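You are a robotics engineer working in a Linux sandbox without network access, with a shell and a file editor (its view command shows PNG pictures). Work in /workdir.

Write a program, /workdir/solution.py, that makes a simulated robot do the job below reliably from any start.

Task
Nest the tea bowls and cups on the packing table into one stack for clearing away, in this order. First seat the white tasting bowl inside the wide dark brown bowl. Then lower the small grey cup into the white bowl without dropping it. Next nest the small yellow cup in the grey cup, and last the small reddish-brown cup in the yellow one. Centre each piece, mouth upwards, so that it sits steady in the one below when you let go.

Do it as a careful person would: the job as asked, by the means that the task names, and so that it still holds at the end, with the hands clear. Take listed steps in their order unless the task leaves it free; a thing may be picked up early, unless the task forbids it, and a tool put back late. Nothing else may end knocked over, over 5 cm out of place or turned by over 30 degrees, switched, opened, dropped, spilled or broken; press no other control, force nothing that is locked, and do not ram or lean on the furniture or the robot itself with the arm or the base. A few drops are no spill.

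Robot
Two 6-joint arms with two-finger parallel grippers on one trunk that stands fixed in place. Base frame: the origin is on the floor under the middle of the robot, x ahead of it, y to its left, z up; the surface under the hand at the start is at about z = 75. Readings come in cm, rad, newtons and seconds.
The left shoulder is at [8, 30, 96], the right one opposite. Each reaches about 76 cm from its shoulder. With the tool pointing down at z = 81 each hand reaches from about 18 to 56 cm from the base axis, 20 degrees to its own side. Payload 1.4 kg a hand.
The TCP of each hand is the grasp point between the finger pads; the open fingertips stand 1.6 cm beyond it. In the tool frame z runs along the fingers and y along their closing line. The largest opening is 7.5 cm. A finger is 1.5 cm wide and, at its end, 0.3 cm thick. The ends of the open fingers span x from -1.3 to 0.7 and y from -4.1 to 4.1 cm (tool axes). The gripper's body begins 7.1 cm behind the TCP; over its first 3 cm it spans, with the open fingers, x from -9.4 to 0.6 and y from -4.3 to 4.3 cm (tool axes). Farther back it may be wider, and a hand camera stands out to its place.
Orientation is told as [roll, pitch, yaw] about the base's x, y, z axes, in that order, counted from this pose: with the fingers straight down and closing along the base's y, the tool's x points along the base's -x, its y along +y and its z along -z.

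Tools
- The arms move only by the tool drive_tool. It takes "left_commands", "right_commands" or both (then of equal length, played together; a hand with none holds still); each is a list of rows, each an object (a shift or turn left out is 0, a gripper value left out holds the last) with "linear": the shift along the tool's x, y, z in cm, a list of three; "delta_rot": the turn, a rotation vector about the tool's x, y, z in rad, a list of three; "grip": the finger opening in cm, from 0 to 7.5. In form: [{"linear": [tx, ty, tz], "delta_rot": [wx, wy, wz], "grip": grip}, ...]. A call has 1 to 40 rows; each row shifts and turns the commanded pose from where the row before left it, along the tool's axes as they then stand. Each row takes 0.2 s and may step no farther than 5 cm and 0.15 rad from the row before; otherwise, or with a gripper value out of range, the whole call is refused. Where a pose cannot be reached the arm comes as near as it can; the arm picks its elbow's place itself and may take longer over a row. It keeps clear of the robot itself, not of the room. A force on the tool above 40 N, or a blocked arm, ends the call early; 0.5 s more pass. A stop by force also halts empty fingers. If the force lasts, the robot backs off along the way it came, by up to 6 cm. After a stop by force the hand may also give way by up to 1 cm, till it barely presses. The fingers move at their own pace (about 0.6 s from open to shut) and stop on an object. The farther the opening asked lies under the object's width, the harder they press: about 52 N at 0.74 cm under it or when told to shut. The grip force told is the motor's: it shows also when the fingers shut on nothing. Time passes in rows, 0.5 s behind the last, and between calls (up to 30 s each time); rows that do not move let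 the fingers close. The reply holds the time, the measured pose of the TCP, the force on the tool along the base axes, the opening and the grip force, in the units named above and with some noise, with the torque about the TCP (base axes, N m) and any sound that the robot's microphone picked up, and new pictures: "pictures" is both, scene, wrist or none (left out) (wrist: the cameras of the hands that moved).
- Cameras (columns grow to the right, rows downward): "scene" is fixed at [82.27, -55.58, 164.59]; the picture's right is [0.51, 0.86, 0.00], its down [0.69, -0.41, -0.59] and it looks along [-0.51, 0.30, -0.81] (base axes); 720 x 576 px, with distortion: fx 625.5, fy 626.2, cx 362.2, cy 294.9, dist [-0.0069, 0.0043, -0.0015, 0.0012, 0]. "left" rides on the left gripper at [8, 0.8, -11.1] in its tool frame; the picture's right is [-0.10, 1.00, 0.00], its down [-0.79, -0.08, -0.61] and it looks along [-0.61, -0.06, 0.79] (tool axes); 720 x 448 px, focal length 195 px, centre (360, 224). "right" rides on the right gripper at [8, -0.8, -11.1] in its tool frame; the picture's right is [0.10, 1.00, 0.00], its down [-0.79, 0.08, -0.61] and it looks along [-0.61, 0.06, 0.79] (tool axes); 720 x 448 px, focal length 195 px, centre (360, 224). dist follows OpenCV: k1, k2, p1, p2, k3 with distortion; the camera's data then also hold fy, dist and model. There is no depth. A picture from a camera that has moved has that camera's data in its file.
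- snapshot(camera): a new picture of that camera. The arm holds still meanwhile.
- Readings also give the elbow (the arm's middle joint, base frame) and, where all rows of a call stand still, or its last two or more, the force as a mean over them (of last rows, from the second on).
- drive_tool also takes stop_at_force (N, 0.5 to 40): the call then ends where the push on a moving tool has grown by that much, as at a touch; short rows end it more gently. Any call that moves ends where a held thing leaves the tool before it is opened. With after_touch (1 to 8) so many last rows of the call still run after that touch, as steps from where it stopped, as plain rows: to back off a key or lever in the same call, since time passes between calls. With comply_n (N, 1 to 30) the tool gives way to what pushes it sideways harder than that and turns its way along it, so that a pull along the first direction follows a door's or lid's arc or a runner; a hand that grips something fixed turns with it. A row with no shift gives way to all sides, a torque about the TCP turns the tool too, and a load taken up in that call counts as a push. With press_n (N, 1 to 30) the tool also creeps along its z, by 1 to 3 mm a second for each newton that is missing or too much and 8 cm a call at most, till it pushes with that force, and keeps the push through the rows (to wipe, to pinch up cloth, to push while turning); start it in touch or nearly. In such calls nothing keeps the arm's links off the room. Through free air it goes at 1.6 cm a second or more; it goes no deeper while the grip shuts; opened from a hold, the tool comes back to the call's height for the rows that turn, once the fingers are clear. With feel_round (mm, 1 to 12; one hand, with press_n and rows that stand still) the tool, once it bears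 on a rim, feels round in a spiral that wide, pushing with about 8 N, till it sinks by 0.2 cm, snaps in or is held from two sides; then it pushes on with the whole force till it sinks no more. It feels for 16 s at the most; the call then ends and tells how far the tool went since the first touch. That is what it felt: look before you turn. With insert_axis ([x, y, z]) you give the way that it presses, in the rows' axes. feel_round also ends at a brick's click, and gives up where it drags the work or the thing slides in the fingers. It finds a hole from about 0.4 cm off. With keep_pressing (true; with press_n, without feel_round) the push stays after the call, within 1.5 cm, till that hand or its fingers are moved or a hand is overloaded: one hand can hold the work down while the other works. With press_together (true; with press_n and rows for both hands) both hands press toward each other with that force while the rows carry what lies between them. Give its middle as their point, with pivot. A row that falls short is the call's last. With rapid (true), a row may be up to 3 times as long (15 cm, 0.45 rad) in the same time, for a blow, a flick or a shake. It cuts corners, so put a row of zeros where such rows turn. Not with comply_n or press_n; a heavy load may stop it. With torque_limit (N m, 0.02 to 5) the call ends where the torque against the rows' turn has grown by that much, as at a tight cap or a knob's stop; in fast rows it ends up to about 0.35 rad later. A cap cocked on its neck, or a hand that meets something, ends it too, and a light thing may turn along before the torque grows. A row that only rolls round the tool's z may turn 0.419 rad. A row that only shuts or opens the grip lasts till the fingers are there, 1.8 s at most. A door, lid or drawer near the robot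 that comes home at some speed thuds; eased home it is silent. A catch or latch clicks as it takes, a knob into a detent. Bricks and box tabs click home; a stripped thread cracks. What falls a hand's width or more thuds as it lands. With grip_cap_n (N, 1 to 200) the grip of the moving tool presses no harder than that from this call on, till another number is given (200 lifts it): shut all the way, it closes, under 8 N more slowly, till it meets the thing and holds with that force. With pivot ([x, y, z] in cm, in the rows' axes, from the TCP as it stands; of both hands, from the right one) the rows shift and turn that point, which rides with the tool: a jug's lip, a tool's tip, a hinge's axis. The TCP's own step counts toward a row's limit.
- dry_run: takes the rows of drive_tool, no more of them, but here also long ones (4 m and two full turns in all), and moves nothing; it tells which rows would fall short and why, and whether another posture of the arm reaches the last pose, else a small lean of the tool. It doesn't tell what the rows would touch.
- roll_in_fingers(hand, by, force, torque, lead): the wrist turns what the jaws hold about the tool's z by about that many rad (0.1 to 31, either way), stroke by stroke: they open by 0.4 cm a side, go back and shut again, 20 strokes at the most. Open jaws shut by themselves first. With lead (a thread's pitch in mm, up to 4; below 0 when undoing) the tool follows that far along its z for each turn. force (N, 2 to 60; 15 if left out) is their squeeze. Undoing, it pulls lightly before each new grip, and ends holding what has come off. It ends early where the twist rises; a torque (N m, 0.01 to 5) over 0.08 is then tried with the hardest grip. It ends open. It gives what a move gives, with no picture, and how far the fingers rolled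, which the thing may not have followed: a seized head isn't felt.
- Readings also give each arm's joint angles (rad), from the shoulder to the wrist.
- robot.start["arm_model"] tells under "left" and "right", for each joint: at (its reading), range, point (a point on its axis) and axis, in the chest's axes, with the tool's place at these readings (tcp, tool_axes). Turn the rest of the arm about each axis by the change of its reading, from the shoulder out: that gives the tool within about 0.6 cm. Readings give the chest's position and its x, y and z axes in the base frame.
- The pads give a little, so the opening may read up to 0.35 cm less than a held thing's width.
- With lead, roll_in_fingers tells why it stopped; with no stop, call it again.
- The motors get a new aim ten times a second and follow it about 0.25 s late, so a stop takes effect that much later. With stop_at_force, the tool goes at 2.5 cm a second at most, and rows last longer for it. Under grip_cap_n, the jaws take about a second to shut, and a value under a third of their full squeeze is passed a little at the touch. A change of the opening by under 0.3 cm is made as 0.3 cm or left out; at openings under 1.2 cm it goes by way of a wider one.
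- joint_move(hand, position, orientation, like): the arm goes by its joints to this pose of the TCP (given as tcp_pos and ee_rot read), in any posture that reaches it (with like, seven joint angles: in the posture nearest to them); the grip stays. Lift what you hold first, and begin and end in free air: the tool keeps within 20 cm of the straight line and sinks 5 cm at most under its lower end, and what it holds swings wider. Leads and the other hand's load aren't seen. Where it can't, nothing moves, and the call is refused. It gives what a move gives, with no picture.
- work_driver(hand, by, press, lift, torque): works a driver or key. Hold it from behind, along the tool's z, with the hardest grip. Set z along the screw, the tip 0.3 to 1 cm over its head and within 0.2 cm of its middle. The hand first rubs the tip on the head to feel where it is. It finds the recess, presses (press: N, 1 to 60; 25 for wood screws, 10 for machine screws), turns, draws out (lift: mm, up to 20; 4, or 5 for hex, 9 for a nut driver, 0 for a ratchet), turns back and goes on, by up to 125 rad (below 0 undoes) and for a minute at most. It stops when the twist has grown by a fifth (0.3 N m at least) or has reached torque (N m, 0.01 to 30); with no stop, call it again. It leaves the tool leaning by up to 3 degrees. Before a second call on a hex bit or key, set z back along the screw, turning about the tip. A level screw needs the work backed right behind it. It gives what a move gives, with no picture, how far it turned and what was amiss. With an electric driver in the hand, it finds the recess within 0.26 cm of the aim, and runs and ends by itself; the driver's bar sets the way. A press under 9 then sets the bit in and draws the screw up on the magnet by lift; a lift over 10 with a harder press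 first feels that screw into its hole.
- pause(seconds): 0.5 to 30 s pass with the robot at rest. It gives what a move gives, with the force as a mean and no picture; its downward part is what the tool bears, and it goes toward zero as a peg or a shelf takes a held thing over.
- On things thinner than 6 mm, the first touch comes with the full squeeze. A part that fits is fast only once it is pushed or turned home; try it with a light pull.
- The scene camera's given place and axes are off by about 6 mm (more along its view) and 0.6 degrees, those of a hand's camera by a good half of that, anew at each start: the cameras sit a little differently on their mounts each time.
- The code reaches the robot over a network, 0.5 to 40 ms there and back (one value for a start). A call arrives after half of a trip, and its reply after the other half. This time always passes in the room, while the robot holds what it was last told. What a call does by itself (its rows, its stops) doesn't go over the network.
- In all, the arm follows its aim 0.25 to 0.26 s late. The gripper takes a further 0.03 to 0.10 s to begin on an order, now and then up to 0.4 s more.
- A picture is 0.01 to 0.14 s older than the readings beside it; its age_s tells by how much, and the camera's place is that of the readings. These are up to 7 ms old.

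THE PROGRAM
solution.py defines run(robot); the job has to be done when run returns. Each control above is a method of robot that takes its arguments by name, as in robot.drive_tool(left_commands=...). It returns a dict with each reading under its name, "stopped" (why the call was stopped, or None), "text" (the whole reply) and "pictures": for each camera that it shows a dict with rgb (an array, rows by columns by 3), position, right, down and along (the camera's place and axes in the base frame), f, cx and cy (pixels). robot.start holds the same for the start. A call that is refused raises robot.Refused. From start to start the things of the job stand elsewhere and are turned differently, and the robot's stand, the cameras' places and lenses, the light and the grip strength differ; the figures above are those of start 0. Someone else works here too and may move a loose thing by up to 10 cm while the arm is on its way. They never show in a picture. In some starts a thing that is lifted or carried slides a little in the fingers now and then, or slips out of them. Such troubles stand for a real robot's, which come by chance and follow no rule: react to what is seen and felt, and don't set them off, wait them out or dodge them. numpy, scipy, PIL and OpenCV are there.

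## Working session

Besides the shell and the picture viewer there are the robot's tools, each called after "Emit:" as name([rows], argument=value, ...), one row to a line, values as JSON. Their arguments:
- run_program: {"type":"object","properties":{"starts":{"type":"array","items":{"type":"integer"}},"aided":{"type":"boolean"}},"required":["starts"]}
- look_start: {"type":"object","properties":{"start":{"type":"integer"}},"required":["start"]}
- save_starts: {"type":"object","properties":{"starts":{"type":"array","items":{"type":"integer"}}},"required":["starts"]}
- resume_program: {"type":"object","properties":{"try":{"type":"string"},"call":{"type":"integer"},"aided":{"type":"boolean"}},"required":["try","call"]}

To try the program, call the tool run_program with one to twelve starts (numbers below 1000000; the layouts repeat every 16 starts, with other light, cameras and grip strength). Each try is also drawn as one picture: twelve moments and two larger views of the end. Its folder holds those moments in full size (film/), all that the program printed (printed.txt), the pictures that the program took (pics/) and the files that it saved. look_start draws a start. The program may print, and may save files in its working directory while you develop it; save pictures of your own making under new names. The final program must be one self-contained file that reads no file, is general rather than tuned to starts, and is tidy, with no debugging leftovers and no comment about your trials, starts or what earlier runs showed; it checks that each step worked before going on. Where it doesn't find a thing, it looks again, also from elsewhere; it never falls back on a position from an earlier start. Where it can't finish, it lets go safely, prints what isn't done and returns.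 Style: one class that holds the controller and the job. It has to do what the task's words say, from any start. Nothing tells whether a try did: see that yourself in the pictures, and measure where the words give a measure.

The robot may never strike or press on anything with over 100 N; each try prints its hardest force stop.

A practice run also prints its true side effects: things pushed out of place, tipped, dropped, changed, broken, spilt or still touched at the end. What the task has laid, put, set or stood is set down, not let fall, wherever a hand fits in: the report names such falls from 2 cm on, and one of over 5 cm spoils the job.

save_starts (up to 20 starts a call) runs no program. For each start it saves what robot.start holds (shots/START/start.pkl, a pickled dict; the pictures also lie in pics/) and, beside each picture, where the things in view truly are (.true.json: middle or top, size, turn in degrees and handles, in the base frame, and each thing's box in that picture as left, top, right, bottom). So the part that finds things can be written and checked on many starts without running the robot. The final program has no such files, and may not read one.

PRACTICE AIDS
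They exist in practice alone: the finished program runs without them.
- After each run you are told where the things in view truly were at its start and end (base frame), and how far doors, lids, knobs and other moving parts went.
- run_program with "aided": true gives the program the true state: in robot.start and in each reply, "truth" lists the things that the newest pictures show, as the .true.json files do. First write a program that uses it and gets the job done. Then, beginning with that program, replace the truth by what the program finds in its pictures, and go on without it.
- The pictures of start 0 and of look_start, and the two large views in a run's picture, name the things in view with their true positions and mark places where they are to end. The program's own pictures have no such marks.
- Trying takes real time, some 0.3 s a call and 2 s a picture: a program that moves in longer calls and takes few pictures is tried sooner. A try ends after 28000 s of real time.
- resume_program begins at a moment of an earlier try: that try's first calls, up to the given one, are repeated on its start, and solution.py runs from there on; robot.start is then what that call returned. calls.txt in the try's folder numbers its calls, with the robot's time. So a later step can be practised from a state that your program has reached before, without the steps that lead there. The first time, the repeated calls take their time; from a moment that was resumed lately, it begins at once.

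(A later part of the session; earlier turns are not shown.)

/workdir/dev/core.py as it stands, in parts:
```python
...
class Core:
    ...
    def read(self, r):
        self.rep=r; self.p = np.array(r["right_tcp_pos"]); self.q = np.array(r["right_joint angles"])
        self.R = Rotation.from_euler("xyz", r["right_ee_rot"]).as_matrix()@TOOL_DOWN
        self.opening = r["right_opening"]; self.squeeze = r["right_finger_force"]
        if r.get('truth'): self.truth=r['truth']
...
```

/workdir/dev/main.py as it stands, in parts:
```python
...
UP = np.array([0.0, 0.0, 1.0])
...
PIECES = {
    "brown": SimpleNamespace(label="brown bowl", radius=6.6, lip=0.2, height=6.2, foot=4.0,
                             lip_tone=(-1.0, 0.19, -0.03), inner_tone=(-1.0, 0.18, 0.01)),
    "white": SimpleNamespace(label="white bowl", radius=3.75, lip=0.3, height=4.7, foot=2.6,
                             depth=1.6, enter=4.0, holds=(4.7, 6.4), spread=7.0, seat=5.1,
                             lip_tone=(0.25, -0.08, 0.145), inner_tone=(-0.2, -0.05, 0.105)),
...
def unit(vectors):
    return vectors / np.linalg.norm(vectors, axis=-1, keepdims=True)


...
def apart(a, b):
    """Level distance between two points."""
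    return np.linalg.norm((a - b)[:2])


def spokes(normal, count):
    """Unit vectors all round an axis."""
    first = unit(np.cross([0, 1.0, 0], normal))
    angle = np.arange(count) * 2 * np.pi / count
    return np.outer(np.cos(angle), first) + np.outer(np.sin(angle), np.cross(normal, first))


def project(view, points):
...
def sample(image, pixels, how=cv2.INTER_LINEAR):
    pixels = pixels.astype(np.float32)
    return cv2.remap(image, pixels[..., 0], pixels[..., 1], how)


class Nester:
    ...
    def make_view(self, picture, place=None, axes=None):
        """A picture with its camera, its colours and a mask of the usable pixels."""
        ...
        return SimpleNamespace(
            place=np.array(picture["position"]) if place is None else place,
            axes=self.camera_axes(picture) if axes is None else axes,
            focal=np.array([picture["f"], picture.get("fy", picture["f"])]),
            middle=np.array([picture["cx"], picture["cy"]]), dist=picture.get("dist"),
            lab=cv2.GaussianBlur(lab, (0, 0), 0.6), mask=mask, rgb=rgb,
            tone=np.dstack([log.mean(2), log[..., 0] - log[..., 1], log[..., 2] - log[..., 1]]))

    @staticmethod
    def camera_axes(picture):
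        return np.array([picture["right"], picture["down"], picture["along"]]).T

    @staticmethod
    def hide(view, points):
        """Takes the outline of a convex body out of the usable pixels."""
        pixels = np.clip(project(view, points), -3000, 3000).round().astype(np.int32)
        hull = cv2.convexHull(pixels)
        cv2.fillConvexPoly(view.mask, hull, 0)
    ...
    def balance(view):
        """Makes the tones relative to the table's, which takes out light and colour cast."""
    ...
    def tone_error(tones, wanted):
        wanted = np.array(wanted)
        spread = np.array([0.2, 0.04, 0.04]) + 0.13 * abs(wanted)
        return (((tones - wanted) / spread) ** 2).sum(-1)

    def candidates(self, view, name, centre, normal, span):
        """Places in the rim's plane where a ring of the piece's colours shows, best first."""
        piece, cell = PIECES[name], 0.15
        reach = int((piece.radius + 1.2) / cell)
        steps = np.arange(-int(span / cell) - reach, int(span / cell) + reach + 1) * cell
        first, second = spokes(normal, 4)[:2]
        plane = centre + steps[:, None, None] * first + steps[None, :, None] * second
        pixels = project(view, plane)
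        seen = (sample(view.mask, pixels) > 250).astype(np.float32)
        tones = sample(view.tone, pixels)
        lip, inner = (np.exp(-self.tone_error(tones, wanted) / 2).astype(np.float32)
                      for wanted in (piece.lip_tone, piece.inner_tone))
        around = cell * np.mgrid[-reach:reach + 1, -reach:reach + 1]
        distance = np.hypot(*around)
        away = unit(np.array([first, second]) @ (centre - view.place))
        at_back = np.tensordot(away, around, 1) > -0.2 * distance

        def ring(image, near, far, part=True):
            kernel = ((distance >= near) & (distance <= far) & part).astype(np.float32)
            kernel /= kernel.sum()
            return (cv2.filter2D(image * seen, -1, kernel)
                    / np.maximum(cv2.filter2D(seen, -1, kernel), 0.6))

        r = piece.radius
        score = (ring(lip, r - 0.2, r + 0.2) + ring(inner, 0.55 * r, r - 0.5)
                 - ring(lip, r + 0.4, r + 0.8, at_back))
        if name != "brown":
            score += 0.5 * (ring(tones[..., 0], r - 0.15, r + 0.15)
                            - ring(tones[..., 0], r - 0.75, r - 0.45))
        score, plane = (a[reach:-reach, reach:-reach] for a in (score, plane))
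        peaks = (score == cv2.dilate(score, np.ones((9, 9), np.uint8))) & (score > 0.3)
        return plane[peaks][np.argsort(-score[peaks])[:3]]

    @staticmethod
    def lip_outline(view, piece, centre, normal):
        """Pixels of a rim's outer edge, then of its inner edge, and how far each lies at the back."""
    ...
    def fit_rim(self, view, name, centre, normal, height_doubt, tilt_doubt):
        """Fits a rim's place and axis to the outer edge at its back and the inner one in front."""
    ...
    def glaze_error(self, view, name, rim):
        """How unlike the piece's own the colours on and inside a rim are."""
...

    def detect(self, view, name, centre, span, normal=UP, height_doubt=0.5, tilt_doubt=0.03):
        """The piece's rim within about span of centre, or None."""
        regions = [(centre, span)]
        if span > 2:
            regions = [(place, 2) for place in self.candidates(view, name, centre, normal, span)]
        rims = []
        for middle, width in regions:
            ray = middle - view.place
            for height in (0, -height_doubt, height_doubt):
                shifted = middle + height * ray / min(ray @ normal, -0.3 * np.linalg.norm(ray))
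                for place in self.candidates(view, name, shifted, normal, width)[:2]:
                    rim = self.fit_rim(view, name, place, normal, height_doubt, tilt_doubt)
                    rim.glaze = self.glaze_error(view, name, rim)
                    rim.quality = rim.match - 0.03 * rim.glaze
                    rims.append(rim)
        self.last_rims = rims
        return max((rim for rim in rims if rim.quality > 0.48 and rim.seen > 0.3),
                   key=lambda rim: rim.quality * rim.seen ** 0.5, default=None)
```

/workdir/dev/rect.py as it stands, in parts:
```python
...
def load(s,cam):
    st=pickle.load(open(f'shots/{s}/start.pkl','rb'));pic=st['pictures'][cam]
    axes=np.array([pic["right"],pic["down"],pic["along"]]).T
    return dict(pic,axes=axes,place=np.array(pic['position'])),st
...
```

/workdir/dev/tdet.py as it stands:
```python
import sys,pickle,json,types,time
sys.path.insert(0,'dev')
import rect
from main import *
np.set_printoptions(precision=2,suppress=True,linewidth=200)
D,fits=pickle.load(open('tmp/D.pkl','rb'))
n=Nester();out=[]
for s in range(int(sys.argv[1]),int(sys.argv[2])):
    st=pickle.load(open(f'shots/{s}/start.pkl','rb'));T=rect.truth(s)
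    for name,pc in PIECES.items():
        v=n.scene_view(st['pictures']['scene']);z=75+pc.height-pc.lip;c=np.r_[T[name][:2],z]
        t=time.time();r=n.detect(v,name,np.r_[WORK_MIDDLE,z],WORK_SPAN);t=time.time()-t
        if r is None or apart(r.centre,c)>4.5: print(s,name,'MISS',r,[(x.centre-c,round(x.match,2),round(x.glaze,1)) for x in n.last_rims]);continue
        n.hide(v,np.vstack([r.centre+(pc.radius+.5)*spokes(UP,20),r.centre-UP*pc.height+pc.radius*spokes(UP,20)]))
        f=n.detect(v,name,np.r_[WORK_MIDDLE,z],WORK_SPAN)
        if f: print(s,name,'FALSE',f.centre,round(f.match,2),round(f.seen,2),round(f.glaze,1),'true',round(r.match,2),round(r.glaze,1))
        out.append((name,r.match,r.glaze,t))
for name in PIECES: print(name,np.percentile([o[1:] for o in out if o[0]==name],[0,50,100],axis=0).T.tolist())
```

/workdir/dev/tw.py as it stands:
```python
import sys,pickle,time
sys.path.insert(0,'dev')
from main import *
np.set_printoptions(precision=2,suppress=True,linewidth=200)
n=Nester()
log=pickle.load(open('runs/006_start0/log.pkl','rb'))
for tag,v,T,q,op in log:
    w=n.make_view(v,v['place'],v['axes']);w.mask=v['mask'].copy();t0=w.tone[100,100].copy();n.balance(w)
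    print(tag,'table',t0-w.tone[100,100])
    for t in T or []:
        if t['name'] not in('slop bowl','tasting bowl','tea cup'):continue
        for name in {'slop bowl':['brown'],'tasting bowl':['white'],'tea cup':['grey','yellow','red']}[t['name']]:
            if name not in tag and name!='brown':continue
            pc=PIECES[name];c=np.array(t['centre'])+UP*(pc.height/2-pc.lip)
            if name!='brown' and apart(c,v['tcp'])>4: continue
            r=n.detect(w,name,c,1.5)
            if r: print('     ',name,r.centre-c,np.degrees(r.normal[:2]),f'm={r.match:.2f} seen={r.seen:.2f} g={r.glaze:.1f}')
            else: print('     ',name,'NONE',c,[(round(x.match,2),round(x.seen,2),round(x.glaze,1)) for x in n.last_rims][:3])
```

View /workdir/tmp/a.png

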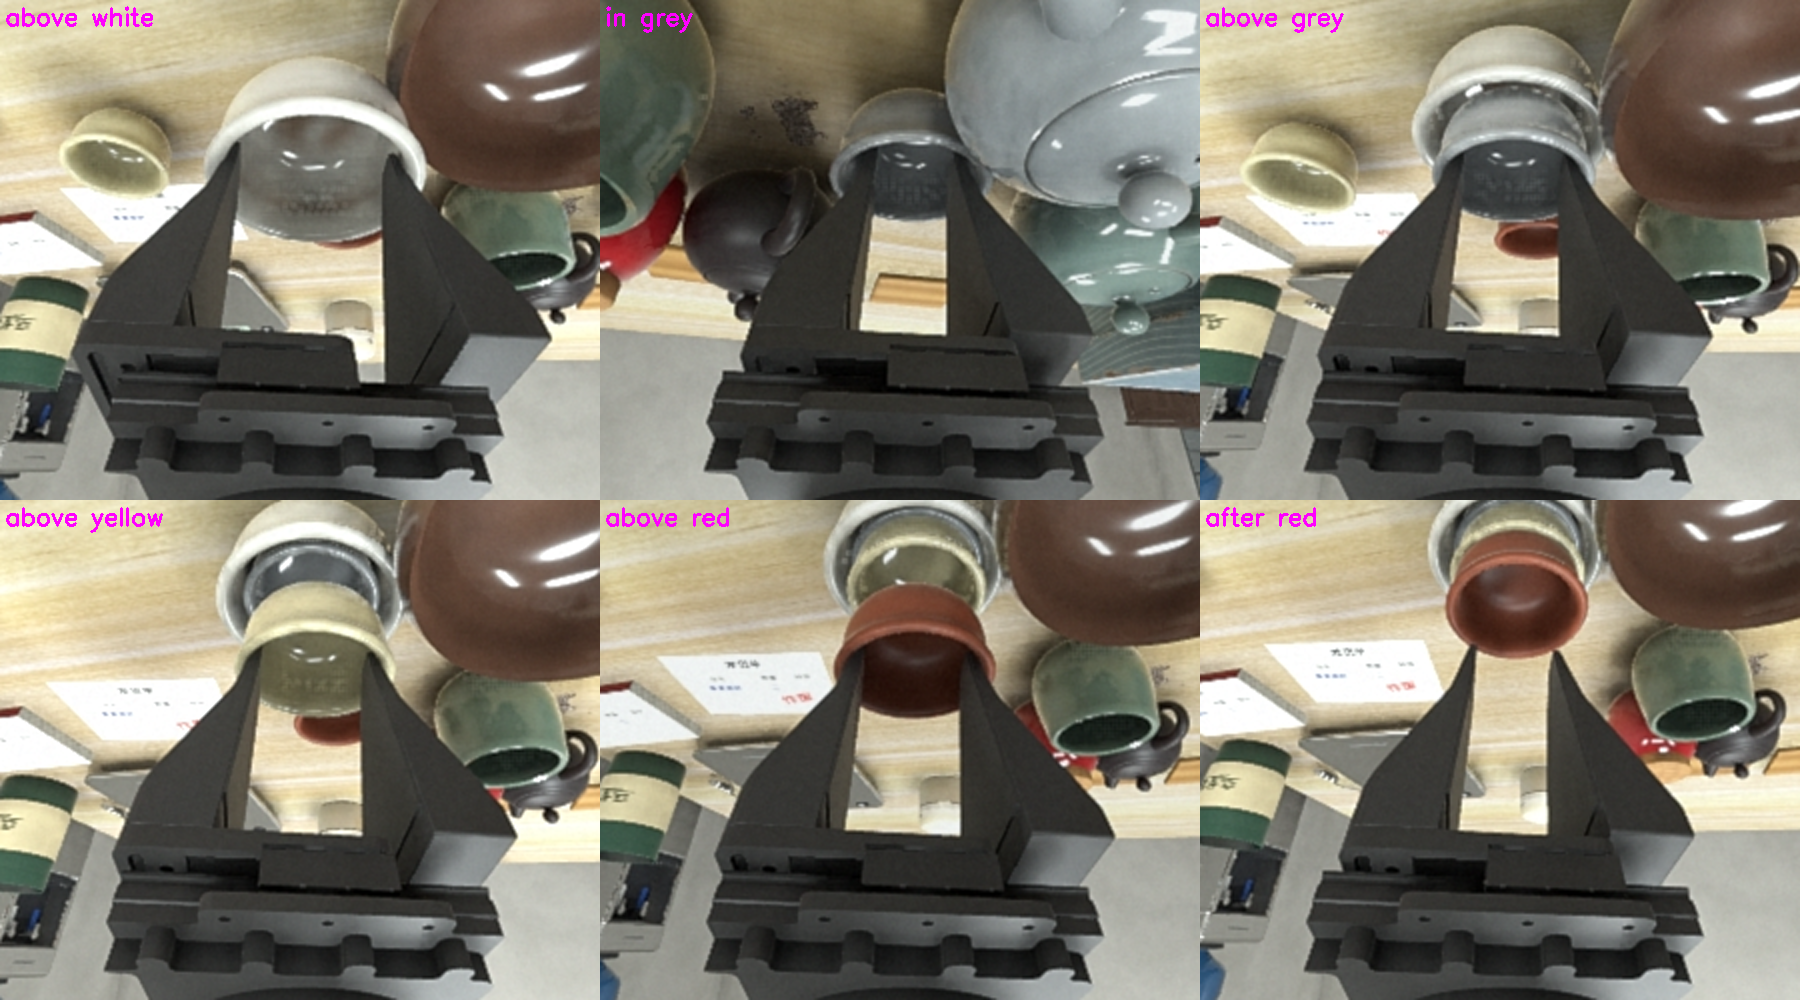

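```bash
cd /workdir; python3 - <<'EOF'
s=open('dev/main.py').read()
old=s[s.index("    def candidates("):s.index("    @staticmethod\n    def lip_outline")]
new='''    def candidates(self, view, name, centre, normal, span):
        """Places in the rim's plane where a lip of the piece's size and colours shows, best first."""
        piece, cell = PIECES[name], 0.1 if span < 8 else 0.2
        margin, half = int((piece.radius + 1) / cell), int(span / cell)
        steps = np.arange(-half - margin, half + margin + 1) * cell
        first, second = spokes(normal, 4)[:2]
        plane = centre + steps[:, None, None] * first + steps[None, :, None] * second
        pixels = project(view, plane)
        seen, lab, tones = (sample(image, pixels) for image in (view.mask, view.lab, view.tone))
        lip, inner = (np.exp(-self.tone_error(tones, wanted) / 2)
                      for wanted in (piece.lip_tone, piece.inner_tone))

        def at(image, offset):
            i, j = margin + np.round(offset / cell).astype(int)
            return image[i:i + 2 * half + 1, j:j + 2 * half + 1]

        score, count = 0.0, 0.0
        for out in spokes(normal, 36) @ np.array([first, second]).T:
            on = piece.radius * out
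            outward = at(lab, on + (piece.lip + 0.2) * out) - at(lab, on)
            inward = (at(lab, on - (piece.lip + 0.25) * out) - at(lab, on))[..., 0]
            if name == "brown":
                edges = np.tanh(np.maximum(outward[..., 0], 0) / 20) - np.tanh(abs(inward) / 20)
            else:
                edges = np.tanh(np.linalg.norm(outward, axis=2) / 20) - np.tanh(inward / 12)
            usable = at(seen, on) > 250
            score = score + usable * (edges + 0.5 * at(lip, on) + 0.5 * at(inner, 0.7 * on))
            count = count + usable
        score = (score / np.maximum(count, 18)).astype(np.float32)
        peaks = (score == cv2.dilate(score, np.ones((7, 7), np.uint8))) & (score > 0.4)
        return at(plane, np.zeros(2))[peaks][np.argsort(-score[peaks])]

'''
s=s.replace(old,new)
old=s[s.index("    def detect("):]
new='''    def detect(self, view, name, centre, span, normal=UP, height_doubt=0.5, tilt_doubt=0.03):
        """The piece's rim within about span of centre, or None."""
        middles = [centre] if span <= 2 else self.candidates(view, name, centre, normal, span)[:4]
        rims = []
        for middle in middles:
            ray = unit(middle - view.place)
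            for height in (0, -height_doubt, height_doubt):
                shifted = middle + height * ray / min(ray @ normal, -0.3)
                for place in self.candidates(view, name, shifted, normal, min(span, 2))[:2]:
                    rim = self.fit_rim(view, name, place, normal, height_doubt, tilt_doubt)
                    rim.glaze = self.glaze_error(view, name, rim)
                    rim.quality = rim.match - 0.03 * rim.glaze
                    rims.append(rim)
        self.last_rims = rims
        return max((rim for rim in rims if rim.quality > 0.5 and rim.seen > 0.3),
                   key=lambda rim: rim.quality * rim.seen ** 0.5, default=None)
'''
s=s.replace(old,new)
s=s.replace("spread = np.array([0.2, 0.04, 0.04]) + 0.13 * abs(wanted)","spread = np.array([0.3, 0.04, 0.04]) + 0.13 * abs(wanted)")
open('dev/main.py','w').write(s)
EOF
export OMP_NUM_THREADS=1; (python3 dev/tdet.py 0 60 > tmp/o1 & python3 dev/tw.py > tmp/o2; wait); cut -c1-400 tmp/o1; sed 's/np.float64//g' tmp/o2 | grep -v 'brown NONE.*\[\]' | cut -c1-150
```

```text
brown [[0.5892374625870289, 0.759540962824704, 0.8742416468701621], [0.07975229510901038, 1.10435960362722, 4.420128160848764], [0.2576916217803955, 0.5032708644866943, 1.045301914215088]]
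white [[0.7770919867016486, 0.903659681608862, 0.9463993781507318], [0.02788519208488617, 0.17442443880664882, 1.6128940673591576], [0.6624083518981934, 0.7543823719024658, 1.271486759185791]]
grey [[0.80150853732986, 0.9102859416810927, 0.9932476197273279], [0.016111462113950564, 0.16946197473874822, 0.652578928804447], [0.6326682567596436, 0.7205092906951904, 1.2333579063415527]]
yellow [[0.6436793165348249, 0.7972349982542501, 0.9890545817246112], [0.040069878676741236, 0.4368601501743802, 5.070343965774483], [0.6330585479736328, 0.7306327819824219, 1.1259431838989258]]
red [[0.8361034817261238, 0.950303403762344, 0.9943316078848309], [0.06797813487962967, 0.4118962506909447, 5.169498939609265], [0.6288094520568848, 0.7405391931533813, 1.065725564956665]]
cal table [ 5.31  0.05 -0.18]
      brown [0.44 0.8  0.16] [0.38 2.45] m=0.80 seen=1.00 g=0.9
cal table [ 5.28  0.06 -0.19]
      brown [ 0.42 -0.05  0.03] [0.68 0.69] m=0.83 seen=1.00 g=1.2
survey brown table [ 5.32  0.06 -0.19]
      brown [ 0.02 -0.47  0.02] [0.7  0.67] m=0.84 seen=1.00 g=0.8
survey brown table [ 5.31  0.06 -0.19]
      brown [ 0.17 -0.35  0.02] [0.06 0.06] m=0.83 seen=1.00 g=0.8
survey brown table [ 5.4   0.05 -0.19]
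      brown [ 0.18 -0.32  0.02] [-0.07 -0.04] m=0.83 seen=1.00 g=1.2
hi white table [ 5.35  0.06 -0.2 ]
      white [ 0.14  0.63 -0.04] [-0.64 -1.08] m=0.93 seen=1.00 g=0.9
hover white table [ 5.3   0.06 -0.21]
      white [0.04 0.62 0.09] [-0.34 -0.66] m=0.81 seen=0.84 g=0.8
in white table [ 5.33  0.07 -0.22]
      white [ 0.02  0.57 -0.03] [ 0.05 -0.02] m=0.77 seen=0.74 g=2.2
grip white table [ 5.27  0.07 -0.22]
      white [-0.06  0.64 -0.08] [ 0.15 -0.35] m=0.79 seen=0.61 g=1.8
lift white table [ 5.32  0.07 -0.21]
      white [0.11 0.66 0.06] [-1.06 -0.75] m=0.86 seen=0.59 g=1.5
lift white table [ 5.36  0.06 -0.2 ]
      white [0.07 0.43 0.19] [-0.85  0.08] m=0.89 seen=0.61 g=1.6
above white table [ 5.19  0.04 -0.16]
      white [ 0.02 -0.11  0.07] [-2.96  0.05] m=0.89 seen=0.66 g=2.3
      brown [ 0.08 -0.08  0.2 ] [0.22 0.43] m=0.70 seen=1.00 g=4.2
down white table [ 5.07  0.04 -0.16]
      white [-0.08 -0.    0.08] [-3.36 -0.69] m=0.78 seen=0.68 g=2.4
      brown [ 1.    0.45 -0.11] [1.69 0.49] m=0.66 seen=0.68 g=3.3
after white table [ 5.23  0.04 -0.16]
      white [ 0.2  -0.22  0.07] [-0.19  0.03] m=0.80 seen=0.95 g=1.0
      brown [ 0.06 -0.15  0.16] [0.34 0.46] m=0.75 seen=1.00 g=4.1
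hi grey table [ 5.23  0.06 -0.16]
      grey [0.24 0.45 0.09] [-1.07 -0.36] m=0.84 seen=1.00 g=0.2
hover grey table [ 5.07  0.06 -0.16]
      grey [ 0.68  0.42 -0.12] [-2.64  1.44] m=0.80 seen=0.85 g=0.2
in grey table [ 5.04  0.05 -0.14]
      grey [0.22 0.2  0.29] [0.89 0.15] m=0.73 seen=0.55 g=3.2
grip grey table [ 5.12  0.05 -0.14]
      grey [ 0.82  0.25 -0.14] [-1.31 -0.69] m=0.80 seen=0.44 g=3.0
lift grey table [ 5.12  0.06 -0.16]
      grey [0.12 0.19 0.27] [-0.55  0.93] m=0.84 seen=0.48 g=1.5
lift grey table [ 5.21  0.06 -0.18]
      grey [0.3  0.25 0.19] [-1.49  0.82] m=0.83 seen=0.50 g=3.1
above grey table [ 5.21  0.05 -0.16]
      brown [ 0.14 -0.11  0.1 ] [0.62 0.22] m=0.73 seen=0.82 g=2.7
      grey [ 0.11 -0.15  0.09] [-0.49 -0.09] m=0.92 seen=0.50 g=2.6
down grey table [ 5.    0.06 -0.17]
      brown [ 0.76 -0.03  0.01] [ 1.   -0.22] m=0.73 seen=0.70 g=2.1
      grey [ 0.08 -0.24  0.17] [-2.    1.12] m=0.88 seen=0.50 g=1.4
after grey table [ 5.37  0.04 -0.16]
      brown [ 0.24 -0.1   0.17] [0.78 0.27] m=0.78 seen=0.76 g=3.0
      grey [ 0.22 -0.15  0.19] [-0.05  0.27] m=0.84 seen=1.00 g=0.2
hi yellow table [ 5.32  0.06 -0.17]
      yellow [ 0.15 -0.56 -0.04] [-0.66 -0.35] m=0.91 seen=1.00 g=1.0
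hover yellow table [ 5.33  0.06 -0.17]
      yellow [ 0.07 -0.56  0.06] [-0.63  0.34] m=0.83 seen=0.84 g=0.9
in yellow table [ 5.32  0.06 -0.17]
      yellow [ 0.06 -0.48  0.19] [-0.14  0.27] m=0.81 seen=0.75 g=1.8
grip yellow table [ 5.29  0.05 -0.17]
      yellow [ 0.53 -0.69 -0.19] [0.33 0.5 ] m=0.83 seen=0.52 g=2.1
lift yellow table [ 5.28  0.06 -0.18]
      yellow [ 0.09 -0.58  0.19] [ 2.16 -1.37] m=0.86 seen=0.54 g=1.9
lift yellow table [ 5.34  0.06 -0.18]
      yellow [ 0.33 -0.55  0.  ] [ 2.07 -0.51] m=0.76 seen=0.54 g=2.4
above yellow table [ 5.36  0.05 -0.17]
      brown [-0.28 -0.33  0.17] [-1.21 -0.03] m=0.80 seen=0.80 g=2.7
      yellow NONE [ 43.3  -41.4   78.68] [((0.38), (1.0), (33.2)), ((0.51), (0.99), (23.5)), ((0.39), (1.0), (32.3))]
      yellow [ 0.59 -0.31 -0.15] [ 0.35 -1.59] m=0.88 seen=0.53 g=1.6
down yellow table [ 5.32  0.05 -0.17]
      brown [ 0.78  0.06 -0.2 ] [ 1.85 -0.38] m=0.72 seen=0.79 g=2.3
      yellow NONE [ 43.2  -41.2   78.78] [((0.16), (0.92), (7.5)), ((0.47), (0.81), (18.3)), ((0.23), (0.92), (7.1))]
      yellow [ 0.53 -0.18 -0.38] [-0.9  -0.96] m=0.87 seen=0.55 g=1.9
after yellow table [ 5.3   0.05 -0.17]
      brown [ 0.07 -0.3   0.21] [0.23 0.29] m=0.78 seen=0.80 g=2.5
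      yellow [ 0.4  -0.39  1.49] [ 1.67 -0.9 ] m=0.69 seen=1.00 g=0.8
      yellow [ 0.15 -0.38  0.11] [-1.32  0.  ] m=0.87 seen=0.96 g=0.9
hi red table [ 5.31  0.07 -0.18]
      red [ 0.27 -0.03  0.05] [-0.91  0.47] m=0.97 seen=1.00 g=0.2
hover red table [ 5.27  0.07 -0.19]
      red [ 0.29 -0.17  0.15] [-0.48  0.63] m=0.89 seen=0.85 g=0.5
in red table [ 5.3   0.07 -0.19]
      red [ 0.27 -0.18  0.16] [-0.31  0.13] m=0.96 seen=0.69 g=1.3
grip red table [ 5.22  0.07 -0.19]
      red [ 0.29 -0.23  0.1 ] [-0.48  0.98] m=0.97 seen=0.53 g=1.5
lift red table [ 5.33  0.07 -0.19]
      red [ 0.33 -0.14  0.15] [-0.15  1.  ] m=0.96 seen=0.52 g=1.4
lift red table [ 5.3   0.07 -0.18]
      red [ 0.29 -0.27  0.13] [-0.93  1.2 ] m=0.95 seen=0.53 g=1.4
above red table [ 5.23  0.05 -0.17]
      brown [ 0.03 -0.32  0.17] [0.18 0.23] m=0.80 seen=0.89 g=2.8
      red NONE [ 43.2  -41.2   78.68] [((0.52), (1.0), (36.9)), ((0.27), (1.0), (48.6)), ((0.5), (1.0), (37.2))]
      red NONE [ 43.2  -41.2   80.58] [((0.58), (1.0), (33.6)), ((0.41), (1.0), (54.9)), ((0.58), (1.0), (34.1))]
      red [ 0.24 -0.32 -0.01] [-0.39  0.98] m=0.95 seen=0.53 g=1.9
down red table [ 5.28  0.05 -0.17]
      brown [-0.33 -0.41  0.15] [-0.75  0.38] m=0.79 seen=0.73 g=3.1
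      red NONE [ 43.2  -41.3   78.68] [((0.32), (1.0), (48.2)), ((0.34), (1.0), (54.1)), ((0.4), (1.0), (54.0))]
      red NONE [ 43.3  -41.3   80.58] [((0.62), (0.83), (20.6)), ((0.4), (0.94), (39.2)), ((0.62), (0.83), (20.6))]
      red [ 0.14 -0.34 -0.06] [-1.    1.16] m=0.96 seen=0.54 g=1.8
after red table [ 5.32  0.06 -0.17]
      brown [ 0.04 -0.32  0.2 ] [0.17 0.22] m=0.79 seen=0.88 g=2.2
      red NONE [ 43.2  -41.3   78.68] [((0.41), (1.0), (8.2)), ((0.31), (1.0), (37.8)), ((0.42), (1.0), (8.3))]
      red [ 0.59 -0.54  1.47] [0.98 3.68] m=0.75 seen=0.95 g=2.0
      red [ 0.22 -0.36  0.08] [-1.49  1.54] m=0.95 seen=0.88 g=0.6
```

```bash
cd /workdir; cat > dev/dbg.py <<'EOF'
import numpy as np,cv2
from main import *
def draw(n,v,items,text='',k=6,size=(150,110),centre=None):
    im=v.rgb[...,::-1].astype(np.uint8);im[v.mask==0]=im[v.mask==0]//2+np.uint8([40,0,0])
    c=project(v,items[0][1].centre if centre is None else centre);x0,y0=int(c[0])-size[0]//2,int(c[1])-size[1]//2
    big=cv2.warpAffine(im,np.array([[1/k,0,x0],[0,1/k,y0]]),(size[0]*k,size[1]*k),flags=cv2.INTER_CUBIC|cv2.WARP_INVERSE_MAP)
    for (name,r),col in zip(items,[(0,255,0),(0,0,255),(255,255,0),(255,0,255),(0,255,255)]*3):
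        px,b=n.lip_outline(v,PIECES[name],r.centre,r.normal)
        for e,u in zip(px,np.r_[b>-.2,b<-.15]):
            if u: cv2.circle(big,(int((e[0]-x0)*k),int((e[1]-y0)*k)),2,col,-1)
    cv2.putText(big,text,(5,22),0,.7,(255,0,255),2);return big
def sheet(ims,path,cols=2):
    ims=list(ims)+[np.zeros_like(ims[0])]*(-len(ims)%cols)
    cv2.imwrite(path,np.vstack([np.hstack(ims[i:i+cols]) for i in range(0,len(ims),cols)]))
EOF
cat > dev/tw2.py <<'EOF'
import sys,pickle,time
sys.path.insert(0,'dev')
from dbg import *
np.set_printoptions(precision=2,suppress=True,linewidth=200)
n=Nester();ims=[]
log=pickle.load(open('runs/006_start0/log.pkl','rb'))
for tag,v,T,q,op in log:
    if tag not in('hover grey','grip grey','grip yellow','in grey'):continue
    w=n.make_view(v,v['place'],v['axes']);w.mask=v['mask'].copy();n.balance(w);name=tag.split()[1];pc=PIECES[name]
    c=min((np.array(t['centre']) for t in T if t['name']=='tea cup'),key=lambda c:apart(c,v['tcp']))+UP*(pc.height/2-pc.lip)
    n.detect(w,name,c,1.5);R=sorted([r for r in n.last_rims if r.match>.6],key=lambda r:-r.centre[2])
    print(tag);[print('  ',r.centre-c,np.degrees(r.normal[:2]),round(r.match,2),round(r.seen,2)) for r in R]
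    ims.append(draw(n,w,[(name,R[0]),(name,R[-1])],tag,k=7,size=(120,80)))
sheet(ims,'tmp/a.png')
EOF
python3 dev/tw2.py
```

```text
hover grey
   [0.29 0.39 0.25] [-0.56 -0.28] 0.78 0.85
   [ 0.68  0.42 -0.12] [-2.64  1.44] 0.8 0.85
   [ 0.69  0.42 -0.14] [-2.69  1.39] 0.79 0.85
in grey
   [0.22 0.2  0.29] [0.89 0.15] 0.73 0.55
   [ 0.82  0.22 -0.07] [-0.5  -0.24] 0.69 0.51
   [ 0.87  0.23 -0.1 ] [-0.65 -0.24] 0.69 0.51
   [ 0.88  0.23 -0.11] [-0.68 -0.25] 0.69 0.51
grip grey
   [0.31 0.23 0.14] [-0.88  0.87] 0.74 0.46
   [0.33 0.23 0.13] [-0.83  0.69] 0.74 0.46
   [0.38 0.24 0.1 ] [-0.93  0.62] 0.77 0.46
   [ 0.69  0.24 -0.06] [-1.03 -0.5 ] 0.79 0.44
   [ 0.82  0.25 -0.14] [-1.31 -0.69] 0.8 0.44
grip yellow
   [ 0.16 -0.54  0.11] [ 1.6  -0.34] 0.79 0.53
   [ 0.36 -0.63 -0.05] [0.9  0.12] 0.79 0.51
   [ 0.53 -0.69 -0.19] [0.33 0.5 ] 0.83 0.52
```

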